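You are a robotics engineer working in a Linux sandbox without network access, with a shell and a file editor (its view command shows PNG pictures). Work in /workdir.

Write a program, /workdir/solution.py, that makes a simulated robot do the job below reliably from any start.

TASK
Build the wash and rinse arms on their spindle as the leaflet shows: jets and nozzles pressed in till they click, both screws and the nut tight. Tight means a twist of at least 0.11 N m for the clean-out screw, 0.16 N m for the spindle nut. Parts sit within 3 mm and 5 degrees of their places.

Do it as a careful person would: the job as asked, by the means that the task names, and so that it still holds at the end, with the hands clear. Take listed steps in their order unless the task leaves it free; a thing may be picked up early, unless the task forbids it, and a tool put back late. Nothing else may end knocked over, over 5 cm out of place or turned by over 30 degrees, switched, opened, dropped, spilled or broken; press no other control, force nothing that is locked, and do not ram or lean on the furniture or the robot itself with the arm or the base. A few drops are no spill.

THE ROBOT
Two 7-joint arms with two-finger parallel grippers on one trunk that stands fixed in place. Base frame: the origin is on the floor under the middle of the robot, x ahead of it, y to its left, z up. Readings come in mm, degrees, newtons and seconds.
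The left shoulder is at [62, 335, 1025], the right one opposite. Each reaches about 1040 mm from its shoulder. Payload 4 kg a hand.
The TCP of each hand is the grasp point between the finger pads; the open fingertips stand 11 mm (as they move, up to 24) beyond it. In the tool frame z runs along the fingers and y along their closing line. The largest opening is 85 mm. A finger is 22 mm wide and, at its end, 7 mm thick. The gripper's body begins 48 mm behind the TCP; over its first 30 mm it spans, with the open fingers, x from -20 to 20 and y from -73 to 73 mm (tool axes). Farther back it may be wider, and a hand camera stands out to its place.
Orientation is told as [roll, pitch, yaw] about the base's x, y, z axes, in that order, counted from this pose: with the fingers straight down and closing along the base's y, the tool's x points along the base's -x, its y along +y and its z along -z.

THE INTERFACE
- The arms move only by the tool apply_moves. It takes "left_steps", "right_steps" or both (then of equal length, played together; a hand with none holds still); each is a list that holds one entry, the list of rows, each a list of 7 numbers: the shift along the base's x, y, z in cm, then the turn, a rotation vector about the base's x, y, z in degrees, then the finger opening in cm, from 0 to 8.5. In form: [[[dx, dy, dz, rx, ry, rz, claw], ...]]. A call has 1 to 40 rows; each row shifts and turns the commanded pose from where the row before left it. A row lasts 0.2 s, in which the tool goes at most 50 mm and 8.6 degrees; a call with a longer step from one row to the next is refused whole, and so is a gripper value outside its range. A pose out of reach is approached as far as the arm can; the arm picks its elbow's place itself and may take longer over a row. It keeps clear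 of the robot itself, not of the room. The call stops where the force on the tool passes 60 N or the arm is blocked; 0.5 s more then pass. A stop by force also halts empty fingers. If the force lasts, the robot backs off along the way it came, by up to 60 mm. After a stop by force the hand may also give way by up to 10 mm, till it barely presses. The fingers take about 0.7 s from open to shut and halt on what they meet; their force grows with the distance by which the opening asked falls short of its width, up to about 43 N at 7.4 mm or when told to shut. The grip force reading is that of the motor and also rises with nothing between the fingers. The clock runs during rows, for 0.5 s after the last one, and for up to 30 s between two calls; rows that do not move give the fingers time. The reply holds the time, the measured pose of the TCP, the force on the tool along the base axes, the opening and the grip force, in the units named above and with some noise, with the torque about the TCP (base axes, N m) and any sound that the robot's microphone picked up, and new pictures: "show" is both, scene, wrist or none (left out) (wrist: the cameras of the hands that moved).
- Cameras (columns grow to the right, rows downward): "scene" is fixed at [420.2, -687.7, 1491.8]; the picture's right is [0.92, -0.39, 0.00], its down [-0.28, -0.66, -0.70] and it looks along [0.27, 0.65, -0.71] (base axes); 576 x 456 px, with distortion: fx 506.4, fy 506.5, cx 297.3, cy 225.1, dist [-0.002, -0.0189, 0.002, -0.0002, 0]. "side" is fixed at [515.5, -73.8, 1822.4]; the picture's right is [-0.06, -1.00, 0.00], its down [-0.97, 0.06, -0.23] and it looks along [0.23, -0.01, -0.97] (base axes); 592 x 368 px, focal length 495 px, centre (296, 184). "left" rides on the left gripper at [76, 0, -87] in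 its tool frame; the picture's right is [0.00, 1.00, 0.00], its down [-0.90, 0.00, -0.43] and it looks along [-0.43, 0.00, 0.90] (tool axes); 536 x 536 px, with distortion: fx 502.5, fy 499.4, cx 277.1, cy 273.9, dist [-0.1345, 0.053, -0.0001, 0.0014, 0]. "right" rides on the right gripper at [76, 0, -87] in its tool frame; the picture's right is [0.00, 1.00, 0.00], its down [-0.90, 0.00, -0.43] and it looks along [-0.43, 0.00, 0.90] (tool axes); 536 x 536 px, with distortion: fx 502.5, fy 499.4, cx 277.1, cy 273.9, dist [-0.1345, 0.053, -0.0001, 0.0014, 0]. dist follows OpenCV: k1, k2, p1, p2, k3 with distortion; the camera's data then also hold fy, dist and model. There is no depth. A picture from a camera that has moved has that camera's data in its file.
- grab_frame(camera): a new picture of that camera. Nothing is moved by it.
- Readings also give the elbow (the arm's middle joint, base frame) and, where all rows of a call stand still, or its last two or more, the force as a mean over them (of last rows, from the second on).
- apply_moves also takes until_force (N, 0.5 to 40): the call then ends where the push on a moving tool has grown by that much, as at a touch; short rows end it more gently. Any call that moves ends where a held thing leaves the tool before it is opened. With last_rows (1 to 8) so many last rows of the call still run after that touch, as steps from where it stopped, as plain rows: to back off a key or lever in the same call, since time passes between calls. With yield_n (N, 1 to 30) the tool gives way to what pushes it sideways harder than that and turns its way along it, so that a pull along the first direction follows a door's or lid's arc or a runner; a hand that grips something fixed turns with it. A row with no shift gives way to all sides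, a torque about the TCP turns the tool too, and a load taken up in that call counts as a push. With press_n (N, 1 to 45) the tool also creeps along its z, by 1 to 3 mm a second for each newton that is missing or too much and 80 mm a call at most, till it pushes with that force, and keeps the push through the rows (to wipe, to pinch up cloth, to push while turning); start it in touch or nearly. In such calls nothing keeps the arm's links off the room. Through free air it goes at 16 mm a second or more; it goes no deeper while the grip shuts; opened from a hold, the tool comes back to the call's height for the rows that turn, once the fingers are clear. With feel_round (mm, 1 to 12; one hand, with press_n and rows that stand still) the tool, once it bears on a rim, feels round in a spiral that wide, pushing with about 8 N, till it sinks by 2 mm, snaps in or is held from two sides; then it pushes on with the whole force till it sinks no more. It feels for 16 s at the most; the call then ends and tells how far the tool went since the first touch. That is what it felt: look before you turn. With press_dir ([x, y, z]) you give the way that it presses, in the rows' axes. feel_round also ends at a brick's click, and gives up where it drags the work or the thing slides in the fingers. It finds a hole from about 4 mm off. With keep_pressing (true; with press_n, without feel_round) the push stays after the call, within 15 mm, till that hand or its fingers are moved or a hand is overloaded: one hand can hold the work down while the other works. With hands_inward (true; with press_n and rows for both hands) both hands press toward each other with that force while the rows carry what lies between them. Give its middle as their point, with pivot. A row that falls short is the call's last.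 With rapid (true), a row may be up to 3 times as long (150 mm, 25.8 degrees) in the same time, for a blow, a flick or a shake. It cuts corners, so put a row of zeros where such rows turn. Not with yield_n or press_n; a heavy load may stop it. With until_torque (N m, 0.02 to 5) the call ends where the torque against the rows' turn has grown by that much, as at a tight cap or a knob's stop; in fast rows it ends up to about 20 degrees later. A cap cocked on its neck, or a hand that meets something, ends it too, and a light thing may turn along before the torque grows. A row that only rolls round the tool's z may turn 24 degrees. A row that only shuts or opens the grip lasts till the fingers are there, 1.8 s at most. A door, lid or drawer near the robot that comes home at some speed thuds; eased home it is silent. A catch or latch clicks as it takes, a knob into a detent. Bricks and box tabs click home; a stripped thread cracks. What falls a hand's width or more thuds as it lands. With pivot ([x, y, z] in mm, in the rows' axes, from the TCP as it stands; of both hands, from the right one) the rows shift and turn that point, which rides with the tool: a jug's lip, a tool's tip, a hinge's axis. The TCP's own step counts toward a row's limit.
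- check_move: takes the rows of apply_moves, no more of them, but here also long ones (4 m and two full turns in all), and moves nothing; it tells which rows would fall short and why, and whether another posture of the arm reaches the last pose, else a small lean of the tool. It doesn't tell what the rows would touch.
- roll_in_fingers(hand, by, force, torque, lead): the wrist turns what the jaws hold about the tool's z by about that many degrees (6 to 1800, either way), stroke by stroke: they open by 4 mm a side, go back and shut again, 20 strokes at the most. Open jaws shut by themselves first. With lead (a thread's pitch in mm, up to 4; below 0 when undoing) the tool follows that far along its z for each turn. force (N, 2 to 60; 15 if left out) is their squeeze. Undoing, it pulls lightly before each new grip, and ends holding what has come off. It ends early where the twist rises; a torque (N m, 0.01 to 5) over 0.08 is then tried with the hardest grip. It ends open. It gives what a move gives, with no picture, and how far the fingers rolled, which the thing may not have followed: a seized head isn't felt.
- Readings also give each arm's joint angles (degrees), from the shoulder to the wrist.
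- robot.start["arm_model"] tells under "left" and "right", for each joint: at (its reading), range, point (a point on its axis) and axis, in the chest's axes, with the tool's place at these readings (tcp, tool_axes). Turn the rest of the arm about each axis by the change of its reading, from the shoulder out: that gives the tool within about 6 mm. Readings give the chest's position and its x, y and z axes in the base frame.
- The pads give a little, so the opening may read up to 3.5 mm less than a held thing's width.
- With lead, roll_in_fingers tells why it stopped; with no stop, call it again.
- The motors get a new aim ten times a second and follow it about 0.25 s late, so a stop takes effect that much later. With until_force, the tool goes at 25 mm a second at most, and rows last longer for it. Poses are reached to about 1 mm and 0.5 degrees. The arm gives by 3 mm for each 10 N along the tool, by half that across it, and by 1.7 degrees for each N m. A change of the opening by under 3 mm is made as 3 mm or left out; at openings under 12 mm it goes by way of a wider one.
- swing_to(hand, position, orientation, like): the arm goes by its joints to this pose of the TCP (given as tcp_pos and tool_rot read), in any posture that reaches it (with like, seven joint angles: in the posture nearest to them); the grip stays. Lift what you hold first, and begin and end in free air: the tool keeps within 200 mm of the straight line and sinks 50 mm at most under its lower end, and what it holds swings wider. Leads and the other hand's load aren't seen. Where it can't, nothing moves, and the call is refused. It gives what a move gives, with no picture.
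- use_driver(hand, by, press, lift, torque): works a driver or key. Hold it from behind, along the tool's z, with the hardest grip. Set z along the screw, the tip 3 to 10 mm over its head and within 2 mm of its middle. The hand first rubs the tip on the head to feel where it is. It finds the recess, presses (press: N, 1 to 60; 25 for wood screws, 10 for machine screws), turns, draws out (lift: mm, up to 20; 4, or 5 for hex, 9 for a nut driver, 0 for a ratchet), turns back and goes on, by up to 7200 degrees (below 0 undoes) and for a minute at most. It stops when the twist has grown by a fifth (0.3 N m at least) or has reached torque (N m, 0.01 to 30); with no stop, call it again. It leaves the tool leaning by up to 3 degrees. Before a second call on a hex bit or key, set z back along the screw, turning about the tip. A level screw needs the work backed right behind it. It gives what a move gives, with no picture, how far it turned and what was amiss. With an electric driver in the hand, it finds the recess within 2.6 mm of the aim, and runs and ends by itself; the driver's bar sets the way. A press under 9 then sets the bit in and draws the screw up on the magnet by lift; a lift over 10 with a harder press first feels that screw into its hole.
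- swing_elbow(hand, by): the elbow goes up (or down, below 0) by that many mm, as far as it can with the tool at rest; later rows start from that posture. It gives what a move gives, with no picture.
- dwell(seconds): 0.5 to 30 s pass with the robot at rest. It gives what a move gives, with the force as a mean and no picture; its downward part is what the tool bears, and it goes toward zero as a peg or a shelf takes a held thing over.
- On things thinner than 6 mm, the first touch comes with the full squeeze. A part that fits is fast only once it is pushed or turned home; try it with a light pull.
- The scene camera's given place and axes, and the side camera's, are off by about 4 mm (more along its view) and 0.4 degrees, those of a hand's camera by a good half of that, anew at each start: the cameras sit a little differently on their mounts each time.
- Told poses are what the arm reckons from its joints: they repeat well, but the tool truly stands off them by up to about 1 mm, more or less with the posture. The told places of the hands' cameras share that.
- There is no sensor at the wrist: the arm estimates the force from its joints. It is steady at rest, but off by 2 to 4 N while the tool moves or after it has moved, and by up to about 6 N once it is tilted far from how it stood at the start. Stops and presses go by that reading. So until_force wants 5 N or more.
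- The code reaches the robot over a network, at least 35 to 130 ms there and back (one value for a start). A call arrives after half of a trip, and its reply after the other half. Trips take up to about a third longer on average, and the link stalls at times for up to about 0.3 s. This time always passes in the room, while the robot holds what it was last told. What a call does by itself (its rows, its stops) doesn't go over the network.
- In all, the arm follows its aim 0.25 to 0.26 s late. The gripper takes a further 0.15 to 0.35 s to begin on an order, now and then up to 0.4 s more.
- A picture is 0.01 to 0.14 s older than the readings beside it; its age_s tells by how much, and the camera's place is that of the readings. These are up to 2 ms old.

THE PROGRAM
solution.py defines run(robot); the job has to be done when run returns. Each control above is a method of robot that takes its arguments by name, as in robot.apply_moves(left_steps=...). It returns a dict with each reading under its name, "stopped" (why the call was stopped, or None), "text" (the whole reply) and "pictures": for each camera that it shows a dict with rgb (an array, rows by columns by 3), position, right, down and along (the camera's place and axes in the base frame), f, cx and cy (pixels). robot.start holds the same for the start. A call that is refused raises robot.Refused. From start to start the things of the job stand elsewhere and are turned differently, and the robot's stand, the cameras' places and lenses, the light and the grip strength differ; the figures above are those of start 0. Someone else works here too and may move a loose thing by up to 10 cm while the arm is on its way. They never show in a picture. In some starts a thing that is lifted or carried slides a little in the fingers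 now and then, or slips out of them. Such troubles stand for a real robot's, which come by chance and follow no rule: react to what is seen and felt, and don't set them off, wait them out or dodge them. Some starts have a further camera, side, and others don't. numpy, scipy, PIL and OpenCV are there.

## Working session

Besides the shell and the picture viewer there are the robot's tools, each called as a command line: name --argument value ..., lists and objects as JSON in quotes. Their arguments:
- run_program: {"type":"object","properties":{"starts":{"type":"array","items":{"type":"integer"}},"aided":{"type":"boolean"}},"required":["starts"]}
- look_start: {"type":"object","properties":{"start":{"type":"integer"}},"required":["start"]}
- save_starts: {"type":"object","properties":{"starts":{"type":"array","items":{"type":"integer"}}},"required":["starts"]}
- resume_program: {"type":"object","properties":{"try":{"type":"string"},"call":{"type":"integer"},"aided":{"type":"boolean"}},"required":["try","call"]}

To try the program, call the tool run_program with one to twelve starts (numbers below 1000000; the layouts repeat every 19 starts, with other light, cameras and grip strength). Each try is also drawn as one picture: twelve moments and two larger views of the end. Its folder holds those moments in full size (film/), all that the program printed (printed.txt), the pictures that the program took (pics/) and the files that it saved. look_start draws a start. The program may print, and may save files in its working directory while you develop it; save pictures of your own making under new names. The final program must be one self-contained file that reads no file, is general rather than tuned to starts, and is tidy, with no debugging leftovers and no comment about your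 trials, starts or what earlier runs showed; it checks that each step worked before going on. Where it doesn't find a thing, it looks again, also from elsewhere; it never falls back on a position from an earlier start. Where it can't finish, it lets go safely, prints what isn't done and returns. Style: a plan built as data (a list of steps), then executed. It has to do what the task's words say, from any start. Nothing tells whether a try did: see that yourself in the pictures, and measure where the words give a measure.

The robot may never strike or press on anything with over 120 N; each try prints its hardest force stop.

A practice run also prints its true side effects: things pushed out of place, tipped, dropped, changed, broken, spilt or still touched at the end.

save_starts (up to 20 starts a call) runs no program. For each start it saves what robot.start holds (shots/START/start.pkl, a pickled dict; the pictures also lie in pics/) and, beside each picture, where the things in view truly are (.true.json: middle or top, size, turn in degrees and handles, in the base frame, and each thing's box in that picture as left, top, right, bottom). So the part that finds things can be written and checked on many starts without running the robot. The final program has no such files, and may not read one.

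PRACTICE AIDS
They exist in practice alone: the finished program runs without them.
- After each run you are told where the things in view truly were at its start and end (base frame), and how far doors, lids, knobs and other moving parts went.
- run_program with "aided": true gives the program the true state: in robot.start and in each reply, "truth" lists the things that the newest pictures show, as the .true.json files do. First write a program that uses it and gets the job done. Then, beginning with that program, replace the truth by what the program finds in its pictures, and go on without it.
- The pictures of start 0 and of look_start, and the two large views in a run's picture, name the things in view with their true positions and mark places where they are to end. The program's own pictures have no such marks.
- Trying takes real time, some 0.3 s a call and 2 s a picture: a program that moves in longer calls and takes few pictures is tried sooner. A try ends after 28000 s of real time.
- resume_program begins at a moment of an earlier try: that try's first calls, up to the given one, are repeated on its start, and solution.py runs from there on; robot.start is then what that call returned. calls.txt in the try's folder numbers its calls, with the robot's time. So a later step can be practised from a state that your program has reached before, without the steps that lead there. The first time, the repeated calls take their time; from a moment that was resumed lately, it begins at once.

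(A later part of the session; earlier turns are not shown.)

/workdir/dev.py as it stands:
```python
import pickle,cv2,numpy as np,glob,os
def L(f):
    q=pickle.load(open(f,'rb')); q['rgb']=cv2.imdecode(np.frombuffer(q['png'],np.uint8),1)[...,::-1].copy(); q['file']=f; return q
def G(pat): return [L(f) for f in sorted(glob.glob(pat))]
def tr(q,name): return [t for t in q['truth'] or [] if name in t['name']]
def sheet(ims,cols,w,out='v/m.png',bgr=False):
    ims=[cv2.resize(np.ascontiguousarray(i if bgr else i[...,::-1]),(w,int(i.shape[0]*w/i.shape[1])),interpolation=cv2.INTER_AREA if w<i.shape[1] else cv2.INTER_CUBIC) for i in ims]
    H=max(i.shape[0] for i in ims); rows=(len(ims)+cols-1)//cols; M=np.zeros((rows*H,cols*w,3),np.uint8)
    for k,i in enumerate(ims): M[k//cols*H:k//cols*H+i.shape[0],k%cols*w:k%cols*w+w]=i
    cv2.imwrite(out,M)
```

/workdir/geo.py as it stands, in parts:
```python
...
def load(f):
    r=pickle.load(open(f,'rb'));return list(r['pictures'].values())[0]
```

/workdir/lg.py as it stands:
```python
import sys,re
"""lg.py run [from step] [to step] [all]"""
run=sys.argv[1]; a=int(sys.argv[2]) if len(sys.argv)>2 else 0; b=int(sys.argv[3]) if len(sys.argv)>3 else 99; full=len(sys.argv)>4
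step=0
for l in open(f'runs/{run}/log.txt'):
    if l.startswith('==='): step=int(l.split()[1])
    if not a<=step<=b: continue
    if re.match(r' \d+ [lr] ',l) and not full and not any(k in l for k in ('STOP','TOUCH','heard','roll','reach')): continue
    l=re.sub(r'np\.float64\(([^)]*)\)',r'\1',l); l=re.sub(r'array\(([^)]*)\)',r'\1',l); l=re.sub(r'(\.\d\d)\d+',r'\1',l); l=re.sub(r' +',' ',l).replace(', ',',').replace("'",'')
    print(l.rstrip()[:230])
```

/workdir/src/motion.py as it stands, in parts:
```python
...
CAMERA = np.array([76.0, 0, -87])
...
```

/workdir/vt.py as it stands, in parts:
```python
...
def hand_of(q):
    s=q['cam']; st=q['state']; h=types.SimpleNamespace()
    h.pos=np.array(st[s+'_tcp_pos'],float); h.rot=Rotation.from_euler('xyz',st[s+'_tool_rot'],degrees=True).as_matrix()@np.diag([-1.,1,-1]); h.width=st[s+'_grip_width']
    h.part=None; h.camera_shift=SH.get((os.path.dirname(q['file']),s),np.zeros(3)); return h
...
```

```bash
cd /workdir && python lg.py 044_start300 0 99 all | cut -c1-170 | grep -v "^step"
```

```text
START
 TRUE wash arm [766.0,-55.0,857.0] -54.0 1 [839.0,874.0]
 TRUE bearing bush [765.0,-54.0,812.0] -117.0 0 [795.0,829.0]
 2 l 6 {until_force: 5} [761.2,-52.5,879.0] [-0.3,35.0,150.7] F[1.8,0.2,-2.2] Tz0.02 w43.6 t109.4/3
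 TRUE wash arm [766.0,-55.0,851.0] -54.0 1 [834.0,868.0]
 TRUE bearing bush [765.0,-54.0,812.0] -117.0 0 [795.0,829.0]
 4 l 1 {until_force: 5} [761.2,-52.4,877.2] [-0.3,35.0,150.7] F[1.6,0.3,-2.1] Tz0.02 w43.6 t110.4/4
 TRUE wash arm [766.0,-55.0,850.0] -54.0 1 [832.0,867.0]
 TRUE bearing bush [765.0,-54.0,812.0] -117.0 0 [795.0,829.0]
 6 l 1 {until_force: 5} [761.6,-52.5,876.3] [-0.3,35.0,150.7] F[1.6,0.5,-2.2] Tz0.05 w43.6 t111.5/6
 TRUE wash arm [766.0,-55.0,849.0] -54.0 1 [831.0,866.0]
 TRUE bearing bush [765.0,-54.0,812.0] -117.0 0 [795.0,829.0]
 8 l 1 {until_force: 5} [761.5,-52.7,875.2] [-0.3,35.0,150.7] F[1.4,0.4,-2.2] Tz0.03 w43.6 t112.5/8
 TRUE wash arm [766.0,-55.0,847.0] -54.0 1 [830.0,865.0]
 TRUE bearing bush [765.0,-54.0,812.0] -117.0 0 [795.0,829.0]
 10 l 1 {until_force: 5} [761.5,-52.7,875.4] [-0.3,35.0,150.7] F[1.4,0.4,-2.3] Tz0.03 w43.6 t113.5/9
 TRUE wash arm [767.0,-55.0,848.0] -54.0 1 [830.0,865.0]
 TRUE bearing bush [765.0,-54.0,812.0] -117.0 0 [795.0,829.0]
 12 l 1 {until_force: 5} [761.2,-53.6,874.0] [-0.3,35.0,150.7] F[1.3,0.5,-2.3] Tz-0.02 w43.6 t114.5/11
 TRUE wash arm [766.0,-56.0,846.0] -54.0 1 [829.0,864.0]
 TRUE bearing bush [765.0,-54.0,812.0] -117.0 0 [795.0,829.0]
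 14 l 1 {until_force: 5} [761.1,-53.5,872.6] [-0.3,35.0,150.7] F[1.2,0.0,-2.3] Tz0.03 w43.6 t115.5/12
 TRUE wash arm [766.0,-55.0,845.0] -54.0 1 [827.0,862.0]
 TRUE bearing bush [765.0,-54.0,812.0] -117.0 0 [795.0,829.0]
 16 l 1 {until_force: 5} [761.0,-53.2,872.0] [-0.3,35.0,150.7] F[0.9,0.0,-2.0] Tz0.02 w43.6 t116.5/14
 TRUE wash arm [766.0,-55.0,844.0] -54.0 1 [827.0,862.0]
 TRUE bearing bush [765.0,-54.0,812.0] -117.0 0 [795.0,829.0]
 18 l 1 {until_force: 5} [760.9,-53.1,871.8] [-0.3,35.0,150.7] F[0.4,0.3,-0.7] Tz0.01 w43.6 t117.5/17
 TRUE wash arm [766.0,-55.0,844.0] -54.0 1 [827.0,862.0]
 TRUE bearing bush [765.0,-54.0,812.0] -117.0 0 [795.0,829.0]
 20 l 1 {until_force: 5} [760.7,-53.0,869.5] [-0.3,34.7,150.7] F[-0.7,1.1,-3.2] Tz0.11 w43.6 t119.2/21
 TRUE wash arm [766.0,-55.0,842.0] -54.0 1 [824.0,860.0]
 TRUE bearing bush [765.0,-54.0,812.0] -117.0 0 [795.0,829.0]
 22 l 1 {until_force: 5} [760.7,-53.1,869.5] [-0.3,34.7,150.7] F[-1.3,1.3,-3.0] Tz0.12 w43.6 t120.2/23
 TRUE wash arm [766.0,-55.0,842.0] -54.0 1 [824.0,860.0]
 TRUE bearing bush [765.0,-54.0,812.0] -117.0 0 [795.0,829.0]
 24 l 1 {until_force: 5} [760.9,-53.2,869.3] [-0.3,34.8,150.7] F[-1.4,1.4,-2.2] Tz0.11 w43.6 t121.2/26
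 TRUE wash arm [766.0,-55.0,842.0] -54.0 1 [822.0,861.0]
 TRUE bearing bush [765.0,-55.0,812.0] -116.0 0 [795.0,829.0]
 26 l 1 {until_force: 5} [761.0,-53.2,867.9] [-0.3,34.9,150.7] F[0.1,0.5,-2.4] Tz0.18 w43.6 t122.2/29
 TRUE wash arm [766.0,-55.0,840.0] -54.0 1 [821.0,859.0]
 TRUE bearing bush [765.0,-55.0,812.0] -116.0 0 [795.0,829.0]
 28 l 1 {until_force: 5} [760.8,-53.1,866.2] [-0.3,34.9,150.7] F[0.7,0.0,-2.5] Tz0.16 w43.6 t123.2/32
 TRUE wash arm [766.0,-55.0,839.0] -54.0 1 [820.0,858.0]
 TRUE bearing bush [765.0,-55.0,812.0] -116.0 0 [795.0,829.0]
 30 l 1 {until_force: 5} [761.2,-53.2,865.3] [-0.3,35.0,150.7] F[0.7,-0.2,-2.4] Tz0.15 w43.6 t124.2/35
 TRUE wash arm [766.0,-55.0,838.0] -54.0 1 [819.0,857.0]
 TRUE bearing bush [765.0,-55.0,812.0] -116.0 0 [795.0,829.0]
```

```bash
cd /workdir && cat > t25.py <<'E'
from vt import *
import collections
D=collections.defaultdict(list)
for run in sorted(glob.glob('runs/042_start3*'))+['runs/030_start307']:
    for f in sorted(glob.glob(f'{run}/p*.pkl')):
        q=pickle.load(open(f,'rb')); q['file']=f; h=hand_of(q)
        d=np.array(q['position'])-(h.pos+h.rot@CAMERA)
        tag=q['cam'][0]+'_'+f.split('_')[-1][:-4]
        D[tag].append((np.linalg.norm(d),d.round(1).tolist(),f[5:],q.get('age_s')))
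for k,v in D.items():
    v.sort(key=lambda a:-a[0]); n=np.array([a[0] for a in v])
    print(k,len(v),'median %.2f  p90 %.2f'%(np.median(n),np.percentile(n,90)),[(a[1],a[2][4:],a[3]) for a in v[:2]])
print(q.keys())
E
python t25.py
```

```text
r_calib 18 median 0.93  p90 1.16 [([-0.9, -0.2, 0.9], 'start300/p003_r_calib.pkl', 0.041), ([-1.1, 0.5, 0.2], 'start308/p005_r_calib.pkl', 0.041)]
l_calib 18 median 1.19  p90 1.40 [([0.6, 0.1, -1.3], 'start310/p008_l_calib.pkl', 0.04), ([0.7, -0.0, -1.3], 'start300/p008_l_calib.pkl', 0.024)]
r_stand 9 median 1.09  p90 1.25 [([-1.1, -1.1, -0.1], 'start307/p012_r_stand.pkl', 0.021), ([-1.1, -0.3, 0.5], 'start308/p012_r_stand.pkl', 0.027)]
l_survey 51 median 1.14  p90 1.52 [([0.4, 0.8, -1.7], 'start310/p032_l_survey.pkl', 0.034), ([0.1, -1.1, -1.1], 'start308/p324_l_survey.pkl', 0.049)]
l_near 51 median 1.34  p90 1.63 [([0.3, -1.1, -1.9], 'start308/p596_l_near.pkl', 0.026), ([-1.0, -0.7, -1.7], 'start307/p055_l_near.pkl', 0.045)]
l_held 51 median 1.23  p90 1.61 [([0.4, 1.0, -1.9], 'start310/p056_l_held.pkl', 0.025), ([0.6, -1.2, -1.2], 'start308/p580_l_held.pkl', 0.043)]
l_tip 67 median 1.16  p90 2.01 [([0.9, 1.0, -4.9], 'start307/p058_l_tip.pkl', 0.033), ([0.0, 0.0, -4.2], 'start300/p061_l_tip.pkl', 0.051)]
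l_placed 43 median 1.11  p90 1.45 [([0.7, 0.4, -1.6], 'start310/p030_l_placed.pkl', 0.042), ([0.6, 0.8, -1.2], 'start310/p047_l_placed.pkl', 0.041)]
r_arm 107 median 0.92  p90 1.32 [([0.3, -1.7, 0.3], 'start310/p227_r_arm.pkl', 0.026), ([-1.2, -0.8, 0.9], 'start309/p474_r_arm.pkl', 0.114)]
r_survey 78 median 0.88  p90 1.17 [([-1.5, -0.0, 0.1], 'start307/p424_r_survey.pkl', 0.035), ([-0.7, -0.9, 0.7], 'start310/p254_r_survey.pkl', 0.023)]
r_near 80 median 0.99  p90 1.21 [([-0.6, 1.3, 0.5], 'start309/p545_r_near.pkl', 0.096), ([0.2, -0.8, 1.2], 'start311/p122_r_near.pkl', 0.128)]
r_held 94 median 0.91  p90 1.22 [([-1.0, -1.1, 0.4], 'start305/p264_r_held.pkl', 0.025), ([-1.4, 0.4, 0.1], 'start308/p175_r_held.pkl', 0.043)]
r_hole 78 median 0.93  p90 1.20 [([-1.3, 0.0, 1.0], 'start308/p090_r_hole.pkl', 0.041), ([-1.3, -0.1, 0.8], 'start308/p385_r_hole.pkl', 0.016)]
r_entered 78 median 0.91  p90 1.17 [([-1.0, 0.1, 1.0], 'start309/p185_r_entered.pkl', 0.089), ([-1.1, 0.6, 0.5], 'start308/p314_r_entered.pkl', 0.04)]
r_stood 14 median 0.87  p90 1.14 [([-0.9, 0.0, 0.8], 'start308/p100_r_stood.pkl', 0.029), ([-0.7, -0.6, 0.7], 'start310/p133_r_stood.pkl', 0.033)]
r_pressed 64 median 0.90  p90 1.23 [([-0.9, -0.9, 0.7], 'start310/p528_r_pressed.pkl', 0.044), ([-1.2, -0.0, 0.8], 'start308/p319_r_pressed.pkl', 0.036)]
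r_done 63 median 0.92  p90 1.16 [([-1.3, 0.4, 1.3], 'start309/p194_r_done.pkl', 0.114), ([-1.0, 0.4, 0.8], 'start309/p591_r_done.pkl', 0.102)]
l_bar 26 median 1.23  p90 1.74 [([0.5, 0.8, -1.6], 'start310/p350_l_bar.pkl', 0.042), ([0.9, 0.8, -1.4], 'start310/p461_l_bar.pkl', 0.042)]
r_stands 13 median 0.93  p90 1.27 [([-0.8, -0.0, 1.0], 'start308/p498_r_stands.pkl', 0.044), ([-0.7, -0.6, 0.8], 'start310/p387_r_stands.pkl', 0.05)]
r_hunt 36 median 0.64  p90 1.08 [([-0.3, 0.6, 1.3], 'start307/p149_r_hunt.pkl', 0.02), ([-1.1, 0.3, 0.6], 'start307/p173_r_hunt.pkl', 0.029)]
r_examine 45 median 0.84  p90 1.25 [([-1.3, -0.7, 0.4], 'start307/p239_r_examine.pkl', 0.038), ([-1.1, -0.8, 0.3], 'start307/p215_r_examine.pkl', 0.028)]
r_around 7 median 0.79  p90 1.21 [([-1.1, -0.5, 0.4], 'start307/p217_r_around.pkl', 0.046), ([-1.0, -0.5, 0.5], 'start307/p189_r_around.pkl', 0.039)]
r_regrip 6 median 0.72  p90 0.96 [([-0.7, -0.6, 0.5], 'start307/p197_r_regrip.pkl', 0.041), ([0.3, -0.0, 0.8], 'start307/p225_r_regrip.pkl', 0.05)]
dict_keys(['position', 'right', 'down', 'along', 'f', 'cx', 'cy', 'fy', 'dist', 'model', 'age_s', 'png', 'state', 'truth', 'cam', 'file'])
```

```bash
cd /workdir && for f in runs/042*/log.txt runs/030*/log.txt; do awk -v f=$f '/^===/{step=$2} /^entered/{e=$0} /^felt/{e=e " FELT " $2} /^pressed/{ if(e!="") print step, substr(f,6,12), e, "|", $0; e=""}' $f; done | sed 's/  */ /g' | sort -k4,4gr | awk '$1>=12 && $1<=17' | head -40; python lg.py 042_start306 15 15 all | sed -n 60,130p | cut -c1-190
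```

```text
15 030_start301 entered 8.1 [ 0.5 1.1 17.2] [-4. -2.6 11.7] FELT 2.7 | pressed False [-0.3 -0.3 0. ] [0.4 0.5 0.9]
15 042_start306 entered 7.3 [ 0.2 0.1 16.4] [-5. -2.7 12.3] | pressed False [-8.5 -4.5 30.5] [-1.4 -0.3 -5.5]
12 030_start305 entered 6.5 [-1.5 -0. 15.6] [-4.6 -2.4 14.7] | pressed True [-2.1 -1.6 11.7] [-1.6 -1.5 -4.3]
13 042_start305 entered 6.0 [-1.3 0.3 13.3] [-4.5 -4.1 15.4] | pressed True [-3.5 -3.5 19.2] [-0.9 -0.4 -5.1]
13 030_start305 entered 5.9 [-1.3 -0.1 13.2] [-5.7 -3.1 13.8] | pressed True [-7.1 -4.2 28.7] [-1.8 -0.4 -6.3]
16 030_start305 entered 5.7 [-1.4 0.4 13. ] [-6. -3.7 13.5] | pressed True [ 0.4 -0.9 8.4] [-1.1 0.2 -4.1]
13 030_start303 entered 5.2 [-1.9 0.1 12.5] [-8.1 -3.6 13.7] | pressed False [-6.7 -3.1 29.4] [-1.4 -0.1 -5.4]
13 030_start301 entered 4.7 [-1.4 -0.1 12. ] [-5.9 -3.4 11.1] | pressed True [-2.6 -1.2 6.2] [-1.1 -0.2 -5.1]
13 042_start306 entered 4.5 [-1.7 0.1 11.8] [-6.2 -2.3 10. ] | pressed True [-5.5 -1.3 17. ] [-1.2 -0.2 -6.4]
14 042_start308 entered 4.0 [-1.8 0.2 9.5] [-6.5 -3.3 14.2] | pressed False [-4.4 -1.6 26. ] [-1. -0.2 -8.8]
17 030_start306 entered 3.9 [-0.9 -0.3 9.4] [-4.4 -5.5 13.3] | pressed True [-3.8 -1.6 27.1] [ -1.2 -0.2 -10.4]
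15 030_start300 entered 2.9 [ 0.8 0.2 12. ] [-1.1 0.8 6.1] | pressed True [ 2.4 1.9 27.8] [ 0.7 0.4 -2. ]
15 030_start306 entered 2.8 [ 0.4 -0.5 11.9] [-3.6 -0.1 6.7] | pressed True [-1. 1.1 13.9] [ 0.6 -0.1 -1. ]
12 042_start306 entered 2.6 [-0.4 -0.2 11.7] [-3.5 0.1 7.3] | pressed True [-3.8 -1.1 14. ] [-1.1 -0.1 -1.7]
15 042_start308 entered 2.4 [-0.1 0.9 11.5] [-1.1 1.5 8.8] | pressed True [ 4.4 1.3 27.8] [ 0. 0.5 -2.3]
15 042_start310 entered 2.4 [-0. 0.2 11.5] [-1.7 -1.7 7.1] | pressed True [ 1.2 0.1 12.9] [ 0.2 0.2 -1.5]
12 042_start307 entered 2.2 [-0.4 -0.1 11.3] [-4.4 -0.5 7.6] | pressed True [-3.4 -0.7 28.1] [-1. -0. -2.6]
15 030_start303 entered 2.2 [-0.4 -0.2 11.3] [-1.5 -0.4 6.2] | pressed True [-1.6 -0.9 22. ] [-0.7 0.5 -2.9]
15 030_start304 entered 2.2 [ 0.5 0.4 11.3] [-3. -2.6 6.2] | pressed True [ 2.9 0.8 15.8] [ 1.2 0.2 -1.9]
17 042_start307 entered 2.2 [-0.3 0.6 7.7] [-2.4 -2.2 9.8] | pressed True [-1.9 -0.5 26.8] [-0.4 -0.3 -6.2]
12 030_start300 entered 2.1 [-0.1 0.2 11.2] [-3.9 -0.9 6.1] | pressed True [-3.6 -0.4 15.7] [-0.5 -0.2 -2.5]
12 030_start302 entered 2.0 [-0. -0.1 11.1] [-0.6 -0.3 8.3] | pressed True [-1. -0.7 14.6] [-0.7 0.2 -2.2]
12 030_start303 entered 2.0 [-0.1 -0.2 11.1] [-3.7 -1.3 7.2] | pressed True [-3.5 -1.6 14.3] [-0.9 -0.1 -2.2]
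15 030_start302 entered 2.0 [-0.3 -0.1 11.1] [ 0.7 -0.1 6.3] | pressed True [ 2.4 1.7 12. ] [ 0. 0.6 -2.4]
15 042_start311 entered 2.0 [ 0.3 0.5 11.1] [-3. -0.5 7.7] | pressed True [ 1.1 2.3 17.4] [-0. 0.4 -2.5]
12 030_start301 entered 1.9 [-0.2 -0.2 11. ] [-2.4 -1.2 5.5] | pressed True [-4. -2.2 21.7] [-0.6 -0.4 -2.8]
12 042_start311 entered 1.9 [-0.3 0.4 11. ] [-2.6 -1.1 7.2] | pressed True [-2.6 -1.1 24.4] [-0.5 0.1 -2.4]
12 030_start306 entered 1.8 [-0.7 0.5 10.9] [-2.9 -3.3 5.8] | pressed True [-1.7 -1.6 17.3] [-0.5 -0.2 -2.4]
12 042_start310 entered 1.8 [-0.1 0.6 10.9] [-2.6 -0.8 8.7] | pressed True [-3.1 -0.6 24.5] [-1.1 -0.3 -3.2]
15 030_start305 entered 1.8 [-0.7 0.3 10.9] [-1.3 -2.7 8.5] | pressed True [-0.6 -2.2 22.7] [-0.4 0. -2.3]
15 042_start309 entered 1.8 [-0.5 -0.1 10.9] [-4.9 -2.1 6.9] | pressed True [-1.3 0.6 13.7] [-0.3 -0. -2.2]
12 030_start304 entered 1.7 [ 0.2 -0.4 10.8] [-2.8 -2.3 8.4] | pressed True [-1.6 -1.2 24.9] [-0.2 -0.2 -2.2]
12 042_start305 entered 1.7 [-0.7 -0.2 10.8] [ 0.2 -2.1 6.7] | pressed True [-1.2 -2.1 17.7] [-0.6 -0.2 -2.3]
12 042_start308 entered 1.7 [-0.2 0.2 10.8] [-3.7 -2.1 8.5] | pressed True [-3.4 -1.3 25.9] [-0.9 -0.2 -2.9]
12 042_start309 entered 1.7 [-0.3 -0.1 10.8] [-4.4 -2.2 6.9] | pressed True [-2. -0.4 17.2] [-0.8 0.2 -3.1]
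15 042_start307 entered 1.7 [-0.1 1.5 10.8] [-3. -1.9 10.3] | pressed True [-0.7 -0.1 20.7] [ 0.2 0.3 -2.3]
17 030_start301 entered 1.6 [-1. 0.1 7.1] [-4.7 -1.4 5.8] | pressed True [-3.4 -1.3 17.9] [-0.9 0.2 -6.6]
17 042_start308 entered 1.6 [-1.1 1.3 7.1] [-4.2 -0.1 7.9] | pressed True [-3.5 -1.1 21.5] [-0.8 -0.2 -6.4]
16 042_start310 entered 1.4 [-0.9 0.2 8.7] [-2.5 -2.6 6.3] | pressed True [-1.9 -1.6 22.6] [-0.4 -0.2 -4.8]
14 042_start305 entered 1.3 [-1.1 0.1 6.8] [-3.3 -3. 10.4] | pressed True [-4.5 -4.2 25.1] [-0.9 -0.5 -8.1]
 250 r 14 [793.9,-314.6,825.6] [-0.2,25.1,179.8] F[0.0,1.5,-0.1] Tz-0.1 w16.0 t555.4/679
 251 r 10 {until_force: 8} [793.7,-314.9,788.3] [-0.1,25.1,179.9] F[-2.1,-0.3,1.3] Tz0.05 w16.0 t558.0/682
 252 r 1 [793.4,-314.9,786.1] [-0.1,25.1,179.9] F[-1.3,1.0,-2.0] Tz-0.02 w26.5 t558.9/683
 253 r 4 [793.6,-314.9,826.8] [-0.1,25.1,179.9] F[0.4,2.5,-1.6] Tz-0.23 w26.5 t560.2/684
TROUBLE the wash jet has tipped in the fingers
 254 r 6 [793.0,-314.5,989.8] [-0.1,25.0,179.9] F[0.0,2.0,-0.8] Tz-0.15 w26.5 t562.0/685
 255 r swin {position: [600.0,-345.0,1030.0],orientation: [0.0,35.0,180.0]} [599.8,-345.4,1029.5] [0.0,34.9,179.9] F[-0.5,0.4,-3.4] Tz0.02 w26.5 t565.0/687
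 256 r 4 [714.4,-317.1,1014.9] [-0.1,35.1,-178.4] F[-1.7,0.1,-1.0] Tz0.02 w85.1 t566.9/688
 258 r 5 [701.1,-213.8,946.2] [-0.1,35.1,-178.5] F[-1.1,0.8,0.3] Tz-0.07 w85.1 t569.3/691
 260 r 8 [585.7,-321.2,945.8] [-0.1,35.1,-178.5] F[0.1,-1.2,-1.1] Tz0.18 w85.1 t571.5/693
 262 r 8 [705.5,-423.7,945.3] [0.1,35.0,-178.5] F[0.4,0.5,-2.1] Tz0.02 w85.1 t573.9/695
locate wash jet [ 749. -318. 754.] [ 750.6 -317.4 755. ] [-1. -0.03 0.03] 0.45
 TRUE wash jet [747.0,-317.0,756.0] -88.0 90 [745.0,767.0]
 264 r 7 [598.9,-345.0,1029.9] [0.2,35.1,-179.8] F[-2.3,1.3,-1.4] Tz-0.04 w85.1 t578.5/700
ways 614 [ 580. -345. 740.] [(11.4,16,1,5,5,-90),(11.5,16,1,10,10,-90),(11.6,16,-179,-5,-5,-90),(11.6,16,1,15,15,-90),(11.7,16,16,5,5,-90)]
 266 r swin {position: [749.0,-317.5,990.0],orientation: [0.0,5.0,-178.5]} [749.8,-317.6,990.5] [-0.1,5.0,-178.4] F[1.8,0.7,-0.4] Tz-0.06 w85.1 t584.2/706
CHECK [3.1,56.5,11.0,25.8,-9.7,93.1,3.2] every row is in reach
 268 r 5 [747.7,-317.3,833.3] [0.1,5.1,-178.4] F[-1.5,1.5,-1.9] Tz0.04 w24.5 t586.0/707
hold [-0. 0. 18.2]
 269 r 2 [748.6,-317.4,803.5] [0.1,5.2,-178.4] F[-0.2,1.7,0.7] Tz-0.06 w24.5 t586.9/708
 270 r 8 {until_force: 9} [748.8,-317.5,774.0] [0.1,5.2,-178.4] F[0.5,1.4,0.9] Tz-0.06 w24.5 t589.1/709
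 271 r 1 [748.9,-317.5,774.0] [-0.1,4.7,-178.4] F[1.2,0.3,-0.1] Tz-0.08 w0.0 t590.2/710
 272 r 6 [749.0,-317.7,819.1] [-0.1,4.7,-178.4] F[-0.7,-0.3,0.8] Tz-0.16 w0.0 t592.1/712
 273 r 1 [748.9,-317.3,819.4] [0.0,5.0,-178.8] F[-0.7,-0.7,0.8] Tz-0.13 w10.1 t593.3/712
 274 r 4 [748.1,-317.4,858.0] [0.0,4.9,-178.8] F[-2.0,-0.8,0.2] Tz0.01 w10.1 t595.4/714
TROUBLE the wash jet does not sit in the fingers
 275 r 5 [748.1,-317.4,989.9] [0.0,5.0,-178.8] F[-0.1,1.8,1.1] Tz-0.06 w10.1 t596.9/714
 276 r swin {position: [600.0,-345.0,1030.0],orientation: [0.0,35.0,180.0]} [599.9,-345.0,1030.2] [0.1,34.9,-179.8] F[-0.1,0.4,-2.1] Tz0.13 w10.1 t601.2/717
 277 r 3 [674.1,-320.0,1014.7] [0.2,35.2,-178.6] F[0.9,-0.4,-2.6] Tz0.07 w85.1 t603.6/719
 279 r 3 [720.5,-281.9,944.7] [-0.1,35.1,175.4] F[1.2,0.5,-1.4] Tz-0.1 w85.1 t604.9/720
 281 r 8 [595.0,-378.0,945.9] [0.0,35.1,175.4] F[-1.1,1.0,-0.5] Tz0.14 w85.1 t607.9/722
 283 r 8 [703.3,-491.7,945.6] [-0.1,35.2,175.4] F[-2.5,0.7,-0.6] Tz-0.02 w85.1 t610.1/724
locate wash jet [ 757. -390. 754.] [ 757.6 -389.1 755.7] [-1. -0.07 0.03] 0.45
 TRUE wash jet [754.0,-389.0,756.0] -86.0 90 [747.0,765.0]
 285 r 8 [600.1,-344.6,1030.5] [-0.1,35.0,179.8] F[-0.5,-0.9,-1.8] Tz0.19 w85.1 t615.4/731
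ways 573 [ 580. -345. 740.] [(11.4,16,4,5,5,-90),(11.5,16,4,10,10,-90),(11.6,16,4,15,15,-90),(11.7,16,19,5,5,-90),(11.7,16,-11,5,5,-90)]
 287 r swin {position: [752.0,-388.8,990.0],orientation: [0.0,5.0,-176.2]} [752.7,-388.8,990.5] [-0.1,5.3,-176.5] F[-2.0,1.0,-1.7] Tz-0.01 w85.1 t621.4/737
CHECK [-3.6,57.8,9.6,23.1,-9.3,94.2,10.8] every row is in reach
 289 r 5 [755.6,-389.3,833.8] [-0.1,4.6,-176.2] F[0.1,0.7,-0.5] Tz-0.02 w23.6 t623.1/738
hold [-0. -0. 18.2]
 290 r 2 [755.5,-389.3,803.8] [-0.1,4.7,-176.2] F[-2.1,-2.1,0.9] Tz-0.03 w23.6 t624.1/739
 291 r 8 {until_force: 9} [756.2,-389.4,774.0] [-0.1,4.6,-176.2] F[-1.0,-0.6,0.0] Tz-0.04 w23.6 t626.2/740
 292 r 1 [755.9,-389.2,774.4] [0.2,5.1,-176.1] F[-0.3,-0.3,0.2] Tz-0.1 w15.7 t627.4/741
 293 r 6 [755.3,-389.2,818.5] [0.1,5.1,-176.1] F[-0.6,0.8,2.1] Tz-0.05 w15.7 t629.9/744
 TRUE wash jet [753.0,-389.0,801.0] -86.0 90 [792.0,811.0]
 295 r 6 [750.9,-389.3,989.2] [0.2,4.9,-176.1] F[0.0,0.2,-0.6] Tz0.11 w15.7 t631.7/746
REFUSED it found no way there; nothing moved
 296 r swin {position: [581.3,-344.3,990.0],orientation: [0.0,5.0,30.0]} [580.8,-344.0,990.1] [-0.1,5.0,30.2] F[-2.0,2.5,-0.7] Tz0.02 w15.7 t638.9/752
CHECK [33.3,51.0,78.1,70.6,-45.0,95.4,-115.2] every row is in reach
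 298 r 8 [581.8,-344.2,777.4] [0.2,5.2,29.7] F[-1.4,0.2,-0.2] Tz0.08 w15.7 t641.1/754
 299 r 11 {until_force: 5} [581.6,-343.8,765.3] [0.2,5.2,29.8] F[-2.0,1.5,0.2] Tz0.03 w15.7 t644.1/757 TOUCH
 300 r 3 {until_force: 5} [581.7,-343.8,765.3] [0.2,5.2,29.8] F[-1.8,1.4,0.0] Tz0.04 w15.7 t645.5/758 TOUCH
set down 30 5.0 -90 3.31
 301 r 1 [581.7,-343.8,765.3] [0.2,5.2,29.8] F[-1.6,1.4,-0.2] Tz0.04 w25.9 t646.6/759
 302 r 3 [582.7,-343.9,795.7] [0.1,5.2,29.8] F[-0.4,-0.4,-0.6] Tz-0.05 w25.9 t647.8/759
 303 r 7 [581.5,-343.7,989.9] [0.1,5.2,29.8] F[0.0,1.1,-1.4] Tz-0.02 w25.9 t649.7/761
 304 r swin {position: [600.0,-345.0,1030.0],orientation: [0.0,35.0,180.0]} [600.4,-344.8,1030.2] [-0.2,34.9,-180.0] F[-0.5,-1.5,-1.2] Tz0.17 w25.9 t656.1/764
 305 r 4 [503.5,-344.0,1014.9] [0.1,35.2,178.8] F[-0.9,0.5,-1.5] Tz0.02 w85.1 t657.6/766
 307 r 5 [538.0,-238.3,945.4] [0.1,35.2,178.8] F[-1.5,0.0,-1.7] Tz0.02 w85.1 t660.3/768
 309 r 7 [462.6,-342.4,944.8] [0.4,35.0,179.2] F[-0.8,1.4,-1.7] Tz-0.05 w85.1 t662.8/770
 311 r 7 [534.5,-448.8,945.8] [0.2,35.0,179.3] F[-2.9,0.5,-0.2] Tz0.06 w85.1 t665.4/772
locate wash jet [ 582. -344. 754.] [ 581.7 -345. 747.6] [ 0.87 0.49 -0.01] 0.48
 TRUE wash jet [584.0,-343.0,748.0] 120.0 90 [738.0,757.0]
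 313 r 6 [599.8,-344.6,1030.6] [0.1,35.1,179.8] F[0.1,0.3,-2.0] Tz-0.06 w85.1 t670.0/777
ways 866 [ 580. -295. 740.] [(3.3,16,29,-30,60,0),(3.4,16,29,-35,55,0),(3.5,16,29,-40,50,0),(4.0,16,29,60,-30,0),(4.3,16,29,55,-35,0)]
 315 r swin {position: [573.6,-349.5,990.0],orientation: [0.0,-30.0,29.2]} [573.4,-349.6,990.1] [0.0,-30.1,29.4] F[-0.7,1.1,-1.7] Tz-0.03 w85.1 t677.9/784
CHECK [21.0,21.1,47.4,106.4,-52.7,51.1,-96.9] every row is in reach
 317 r 5 [573.5,-349.6,827.1] [0.2,-29.8,29.1] F[-0.3,0.2,-1.7] Tz0.14 w24.5 t679.9/785
hold [ 1.5 -0. 21.2]
 318 r 3 [573.6,-349.9,797.4] [-0.2,-30.0,28.8] F[-0.9,1.1,0.2] Tz0.07 w24.5 t681.1/786
 319 r 8 {until_force: 9} [573.6,-350.2,766.5] [-0.1,-29.8,29.3] F[0.7,0.8,-0.7] Tz0.08 w24.5 t683.2/787
```

```bash
cd /workdir && cat > t26.py <<'E'
from vt import *
for run in sorted(glob.glob('runs/042_start3*')):
    for s in 'lr':
        o=[]
        for f in sorted(glob.glob(f'{run}/p*_{s}_near.pkl')):
            q=pickle.load(open(f,'rb')); q['file']=f; h=hand_of(q)
            o.append((np.array(q['position'])-h.pos)@h.rot)
        print(run[-8:],s,np.median(o,0).round(2),np.std(o,0).round(2))
E
python t26.py; python lg.py 042_start307 10 10 | cut -c1-200 | head -80
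```

```text
start300 l [ 76.02   0.35 -85.6 ] [0.14 0.19 0.19]
start300 r nan nan
start305 l [ 7.561e+01 -3.000e-02 -8.595e+01] [0.27 0.32 0.17]
start305 r [ 75.33   0.18 -87.67] [0.21 0.19 0.17]
start306 l [ 75.06  -0.58 -86.77] [0.11 0.27 0.19]
start306 r [ 76.18   0.3  -87.22] [0.19 0.16 0.21]
start307 l [ 7.560e+01 -2.000e-02 -8.585e+01] [0.35 0.55 0.27]
start307 r [ 75.2    0.39 -87.6 ] [0.26 0.35 0.22]
start308 l [ 75.46   0.73 -85.8 ] [0.26 0.35 0.26]
start308 r [ 75.46  -0.26 -87.66] [0.18 0.27 0.21]
start309 l [ 75.5    0.38 -86.35] [0.33 0.3  0.21]
start309 r [ 75.51  -0.25 -87.64] [0.29 0.38 0.23]
start310 l [ 75.6   -0.62 -85.9 ] [0.39 0.27 0.21]
start310 r [ 75.65   0.66 -87.54] [0.28 0.21 0.24]
start311 l [ 75.45  -0.64 -86.12] [0.18 0.3  0.25]
start311 r [ 75.94   0.54 -87.49] [0.31 0.23 0.3 ]
=== 10 turn a clean-out screw tight into the wash arm call 107 t=266.4
plate [729.6 -85.8 786. ] -83.4 0.5
arm wash arm -43.2 0.33 expected -44.4
 TRUE wash arm [729.0,-86.0,811.0] 137.0 0 [795.0,828.0]
 TRUE spindle stand [729.0,-85.0,820.0] -83.0 0 [740.0,900.0]
plate [729.9 -85.9 786. ] -83.4 0.48
arm wash arm 22.9 0.34 expected 20.6
 TRUE wash arm [729.0,-86.0,811.0] -157.0 0 [795.0,828.0]
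 TRUE spindle stand [729.0,-85.0,820.0] -83.0 0 [740.0,900.0]
find clean-out screw [([790.8,-422.0],0,0.47)]
near [ 790.01 -420.85 781. ] 0.0 0.26 1.0
 TRUE clean-out screw [790.0,-420.0,765.0] -90.0 0 [748.0,781.0]
slid [ 0.8 -0.1 1.4] 0.01
held clean-out screw shift [0.74 0.4 0. ] 0.35 [ 790.5 -419.9 825.5]
 TRUE clean-out screw [790.0,-420.0,809.0] -90.0 0 [793.0,826.0]
 129 r 11 [565.3,-151.1,898.6] [0.1,15.2,-159.5] F[-0.2,0.5,0.8] Tz-0.03 w0.0 t321.8/355 heard: thud STOP e held thing left the tool; the commanded pose is
TROUBLE the clean-out screw has slipped out of the fingers
locate clean-out screw [ 938. -492. 759.] [ 953.7 -492.7 757. ] [ 0.98 -0.07 -0.16] 0.29
 TRUE clean-out screw [845.0,-37.0,827.0] 110.0 0 [810.0,843.0]
locate clean-out screw [ 917. -543. 759.] [ 927.4 -547.2 762.9] [-0.52 -0.1 0.85] 0.27
 TRUE clean-out screw [845.0,-37.0,827.0] 110.0 0 [810.0,843.0]
locate clean-out screw [ 596. -140. 759.] [ 594.2 -131.4 756. ] [ 0.18 -0.27 -0.95] 0.18
 TRUE clean-out screw [649.0,44.0,753.0] -41.0 90 [736.0,770.0]
locate clean-out screw [ 899. -551. 759.] [ 909.9 -556. 778.2] [ 0.31 -0.03 -0.95] 0.25
 TRUE clean-out screw [845.0,-37.0,827.0] 110.0 0 [810.0,843.0]
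locate clean-out screw [ 846. -682. 759.] [ 837.8 -689.4 755.2] [ 0.05 0.49 -0.87] 0.14
 TRUE clean-out screw [845.0,-37.0,827.0] 110.0 0 [810.0,843.0]
locate clean-out screw [665. -63. 759.] [673.6 -68.3 762.2] [ 0.1 0.11 -0.99] 0.28
 TRUE clean-out screw [649.0,44.0,753.0] -41.0 90 [736.0,770.0]
locate clean-out screw [648. 40. 759.] [652. 46.6 751.5] [-0.66 -0.74 0.13] 0.46
 TRUE clean-out screw [649.0,44.0,753.0] -41.0 90 [736.0,770.0]
ways 568 [ 580. -345. 740.] [(12.1,26,48,30,30,-90),(12.1,26,48,35,35,-90),(12.1,26,48,25,25,-90),(12.2,26,48,20,20,-90),(12.2,26,48,15,15,-90)]
CHECK [17.3,37.8,-19.2,73.1,4.0,41.8,16.2] every row is in reach
hold [ 2. 0. 17.3]
 TRUE clean-out screw [650.0,44.0,798.0] -42.0 90 [781.0,816.0]
REFUSED it found no way there; nothing moved
CHECK [14.1,57.9,33.1,33.6,-9.5,117.3,-141.8] every row is in reach
 202 r 11 {until_force: 5} [589.5,-339.4,767.6] [-0.1,30.0,29.9] F[-0.9,-0.5,3.1] Tz0.12 w26.0 t449.9/475 TOUCH
 203 r 3 {until_force: 5} [589.5,-339.4,767.6] [-0.1,30.0,29.9] F[-0.9,-0.6,3.0] Tz0.13 w26.0 t451.3/477 TOUCH
set down 30 30.0 -90 4.38
locate clean-out screw [ 578. -346. 759.] [ 580.3 -345.2 752.5] [ 0.87 0.5 -0.02] 0.43
 TRUE clean-out screw [583.0,-342.0,753.0] 120.0 90 [736.0,770.0]
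ways 939 [ 570. -295. 740.] [(2.7,26,30,-35,55,0),(2.8,26,30,-30,60,0),(2.8,26,30,-40,50,0),(3.8,26,30,60,-30,0),(4.0,26,30,55,-35,0)]
CHECK [15.9,19.2,43.1,110.7,-59.5,48.4,-87.8] every row is in reach
hold [-1.5 0. 17.3]
 TRUE clean-out screw [583.0,-343.0,799.0] 120.0 90 [781.0,816.0]
CHECK [-62.5,27.9,-56.6,128.0,71.1,-15.7,-28.1] every row is in reach
 230 r 11 {until_force: 5} [558.8,-301.6,771.4] [0.6,55.0,-149.3] F[-1.3,-0.6,1.4] Tz0.12 w26.0 t513.8/530 TOUCH
 231 r 3 {until_force: 5} [558.8,-301.6,771.4] [0.6,55.0,-149.3] F[-1.3,-0.6,1.1] Tz0.11 w26.0 t515.1/531 TOUCH
set down 30 55.0 0 4.15
locate clean-out screw [ 558. -297. 759.] [ 570.3 -295.7 760.4] [-0.06 0.01 -1. ] 0.54
 TRUE clean-out screw [570.0,-295.0,757.0] -86.0 0 [740.0,773.0]
near [ 570.65 -295.58 773. ] 0.0 0.39 1.0
 TRUE clean-out screw [570.0,-295.0,757.0] -86.0 0 [740.0,773.0]
slid [ 2.4 -0.1 3.7] 0.05
held clean-out screw shift [-0.58 -0.16 0. ] 0.38 [ 569.6 -295.8 818.1]
 TRUE clean-out screw [570.0,-295.0,802.0] -86.0 1 [786.0,819.0]
slid [2.5 0.9 4.2] 0.03
held clean-out screw shift [-0.64 0.07 0. ] 0.41 [ 561.4 -151.9 886.2]
 TRUE clean-out screw [561.0,-152.0,870.0] -62.0 1 [853.0,887.0]
hole [728.7 -85.6 828. ] 23.0 0.38 [ 612.87 -134.9 823. ] [0.1 0. 0. ] 0.37
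 TRUE wash arm [729.0,-86.0,811.0] -157.0 0 [795.0,828.0]
miss [3.00e-02 1.00e-01 3.54e+01]
entered 1.2 [-1.3 -0.6 19. ] [-5.3 -1.6 8. ]
 TRUE clean-out screw [612.0,-135.0,826.0] -62.0 3 [809.0,843.0]
 TRUE wash arm [729.0,-85.0,812.0] -157.0 4 [787.0,838.0]
 TRUE clean-out screw [613.0,-134.0,833.0] -62.0 0 [816.0,849.0]
 TRUE wash arm [729.0,-85.0,811.0] -157.0 0 [795.0,828.0]
 260 r roll {by: 1440,force: 15,torque: 0.25,lead: 2.0} [612.5,-134.9,852.2] [-0.3,0.0,10.3] F[-1.7,-0.6,2.6] Tz0.13 w38.4 t621.0/664 fingers rolled: 910.0|strokes: 6
 261 r roll {by: 1440,force: 15,torque: 0.25,lead: 2.0} [612.1,-132.8,851.5] [0.1,0.1,72.5] F[-1.1,-0.4,1.6] Tz0.05 w38.4 t648.0/702 fingers rolled: 144.0|strokes: 3 STOP the twist at the wrist rose t
SCREW 1054.0 the twist at the wrist rose to the torque asked for
 TRUE clean-out screw [612.0,-133.0,827.0] -60.0 0 [810.0,843.0]
numpy/_core/fromnumeric.py:3860: RuntimeWarning: Mean of empty slice.
  return _methods._mean(a, axis=axis, dtype=dtype,
numpy/_core/_methods.py:144: RuntimeWarning: invalid value encountered in scalar divide
  ret = ret.dtype.type(ret / rcount)
numpy/_core/_methods.py:222: RuntimeWarning: Degrees of freedom <= 0 for slice
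  ret = _var(a, axis=axis, dtype=dtype, out=out, ddof=ddof,
numpy/_core/_methods.py:180: RuntimeWarning: invalid value encountered in divide
  arrmean = um.true_divide(arrmean, div, out=arrmean,
numpy/_core/_methods.py:214: RuntimeWarning: invalid value encountered in scalar divide
  ret = ret.dtype.type(ret / rcount)
```

```bash
cd /workdir && cat > t27.py <<'E'
from vt import *
run='runs/042_start306'
for f in sorted(glob.glob(f'{run}/p*.pkl')):
    n=int(os.path.basename(f)[1:4])
    if 255<n<315:
        q=pickle.load(open(f,'rb'))
        print(n,q['state']['clock'],f.split('_')[-1],[(t['centre'],t['tilt']) for t in tr(q,'jet') if t['tilt']>10])
E
python t27.py; python lg.py 042_start306 15 15 all | sed -n 131,150p | cut -c1-190;  python lg.py 042_start309 25 25 | cut -c1-190 | head -40
```

```text
257 566.9 hunt.pkl [([747.0, -317.0, 756.0], 90)]
259 569.3 examine.pkl [([747.0, -317.0, 756.0], 90)]
261 571.5 examine.pkl [([747.0, -317.0, 756.0], 90)]
263 573.9 examine.pkl [([747.0, -317.0, 756.0], 90)]
265 578.5 around.pkl [([747.0, -317.0, 756.0], 90)]
278 603.6 hunt.pkl [([754.0, -389.0, 756.0], 90)]
280 604.9 examine.pkl [([754.0, -389.0, 756.0], 90)]
282 607.9 examine.pkl [([754.0, -389.0, 756.0], 90)]
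284 610.1 examine.pkl [([754.0, -389.0, 756.0], 90)]
286 615.4 around.pkl [([754.0, -389.0, 756.0], 90)]
294 629.9 regrip.pkl [([753.0, -389.0, 801.0], 90)]
306 657.6 hunt.pkl [([584.0, -343.0, 748.0], 90)]
308 660.3 examine.pkl [([584.0, -343.0, 748.0], 90)]
310 662.8 examine.pkl [([584.0, -343.0, 748.0], 90)]
312 665.4 examine.pkl [([584.0, -343.0, 748.0], 90)]
314 670.0 around.pkl [([584.0, -343.0, 748.0], 90)]
 320 r 1 [573.7,-350.2,766.6] [-0.1,-29.8,29.3] F[0.9,0.7,-0.4] Tz0.07 w16.0 t684.6/788
 321 r 6 [573.8,-349.0,812.6] [-0.1,-29.8,29.3] F[1.3,1.6,0.3] Tz0.05 w16.0 t686.3/790
 TRUE wash jet [584.0,-343.0,794.0] 118.0 90 [785.0,803.0]
 323 r 6 [573.3,-349.2,935.5] [-0.1,-30.0,29.2] F[-0.3,2.8,0.7] Tz-0.21 w0.0 t687.8/792 heard: thud,thud STOP e held thing left the tool; the commanded pose is
TROUBLE the wash jet has slipped out of the fingers
 324 r 3 [573.1,-349.3,989.3] [-0.1,-30.0,29.2] F[1.6,-0.9,-0.4] Tz0.24 w0.0 t689.7/794 heard: thud
 325 r swin {position: [600.0,-345.0,1030.0],orientation: [0.0,35.0,180.0]} [600.1,-344.8,1029.2] [0.1,35.1,180.0] F[0.4,0.4,0.8] Tz0.01 w0.0 t695.2/798
 326 r 4 [504.7,-343.8,1016.0] [-0.1,35.3,178.9] F[-1.8,-0.3,-0.9] Tz0.0 w84.8 t696.6/799
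 328 r 2 [564.5,-344.1,1015.5] [-0.1,34.8,179.0] F[0.7,-0.8,-1.7] Tz0.24 w84.8 t697.8/800
 330 r 5 [724.3,-343.4,1015.1] [-0.1,34.8,178.9] F[-0.8,0.8,-2.9] Tz-0.1 w84.8 t699.6/802
 332 r 7 [568.3,-142.5,1015.4] [-0.1,35.0,-159.5] F[2.8,0.3,-0.2] Tz0.07 w84.8 t701.7/804
 334 r 10 [569.3,-546.4,1015.3] [0.0,34.7,157.8] F[-2.2,0.6,-2.7] Tz0.04 w84.8 t704.5/806
 336 r 11 [726.0,-137.7,1016.1] [0.0,35.1,-163.4] F[-1.0,0.1,0.1] Tz-0.04 w84.8 t708.1/809
 338 r 11 [727.5,-552.3,1015.0] [-0.1,35.0,162.1] F[-4.1,1.9,-2.5] Tz-0.02 w84.8 t711.2/811
TROUBLE the wash jet is not to be found
 340 r swin {position: [600.0,-345.0,1030.0],orientation: [0.0,35.0,180.0]} [600.1,-345.3,1030.6] [0.1,35.3,-180.0] F[-1.7,0.6,0.2] Tz-0.02 w84.8 t713.4/813
 341 r 4 [505.3,-343.8,1014.2] [-0.2,34.9,178.7] F[2.0,1.4,-2.3] Tz-0.04 w84.8 t714.7/814
 343 r 2 [564.0,-343.7,1014.5] [-0.2,34.7,178.8] F[-0.8,-0.8,-1.4] Tz-0.04 w84.8 t716.0/816
 345 r 5 [724.3,-344.1,1013.9] [0.0,34.9,179.4] F[-1.1,1.2,-1.2] Tz-0.09 w84.8 t717.6/817
 347 r 7 [567.7,-141.0,1015.5] [0.0,35.0,-158.9] F[-1.5,-1.3,-2.0] Tz0.14 w84.8 t719.7/819
=== 25 press a rinse nozzle into the rinse arm till it clicks call 419 t=803.9
plate [729.2 -61.8 786. ] -77.1 0.54
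arm rinse arm -93.0 0.51 expected -92.8
 TRUE rinse arm [728.0,-63.0,863.0] -92.0 2 [847.0,880.0]
 TRUE spindle stand [727.0,-63.0,820.0] -77.0 0 [740.0,900.0]
arm wash arm 204.7 0.38 expected 204.6
 TRUE wash arm [728.0,-63.0,811.0] 25.0 0 [795.0,828.0]
 TRUE spindle stand [727.0,-63.0,820.0] -77.0 0 [740.0,900.0]
plate [728.9 -62.2 786. ] -77.0 0.51
arm rinse arm -242.6 0.51 expected -242.0
 TRUE rinse arm [727.0,-63.0,863.0] 117.0 2 [847.0,880.0]
 TRUE spindle stand [727.0,-63.0,820.0] -77.0 0 [740.0,900.0]
arm wash arm 204.6 0.38 expected 204.7
 TRUE wash arm [728.0,-63.0,811.0] 25.0 0 [795.0,828.0]
 TRUE spindle stand [727.0,-63.0,820.0] -77.0 0 [740.0,900.0]
bar [727.4 -62.2 875. ] -242.7 0.37
bar [727.5 -62.9 875. ] -242.8 0.37
find rinse nozzle [([661.7,-264.8],0,0.65),([661.6,-315.2],0,0.65)]
near [ 661.07 -265.31 768. ] 0.0 0.55 1.0
 TRUE rinse nozzle [660.0,-265.0,758.0] -90.0 0 [748.0,768.0]
slid [1. 0. 3.] 0.02
held rinse nozzle shift [-0.9 0.09 0. ] 0.48 [ 659.2 -265. 813.4]
 TRUE rinse nozzle [659.0,-265.0,804.0] -90.0 1 [794.0,815.0]
 449 r 8 [702.3,-161.0,938.0] [-0.1,19.9,-166.7] F[-1.7,-0.4,-0.6] Tz0.19 w0.0 t863.4/1264 heard: thud STOP e held thing left the tool; the commanded pose is
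TROUBLE the rinse nozzle has slipped out of the fingers
locate rinse nozzle [ 675. -189. 753.] [ 675.5 -186.5 746.6] [ 0.21 -0.97 0.14] 0.47
 TRUE rinse nozzle [675.0,-189.0,747.0] -166.0 90 [738.0,756.0]
plate [729.4 -62.4 786. ] -77.1 0.49
arm rinse arm -222.2 0.53 expected -222.8
 TRUE rinse arm [728.0,-63.0,863.0] 138.0 2 [847.0,880.0]
 TRUE spindle stand [727.0,-63.0,820.0] -77.0 0 [740.0,900.0]
arm wash arm 204.6 0.39 expected 204.6
 TRUE wash arm [728.0,-63.0,811.0] 25.0 0 [795.0,828.0]
 TRUE spindle stand [727.0,-63.0,820.0] -77.0 0 [740.0,900.0]
plate [730.8 -63.2 786. ] -77.5 0.47
arm rinse arm -222.8 0.51 expected -222.2
 TRUE rinse arm [728.0,-63.0,863.0] 137.0 2 [847.0,880.0]
 TRUE spindle stand [727.0,-63.0,820.0] -77.0 0 [740.0,900.0]
arm wash arm 157.4 0.36 expected 157.0
 TRUE wash arm [727.0,-62.0,811.0] -23.0 0 [795.0,828.0]
```

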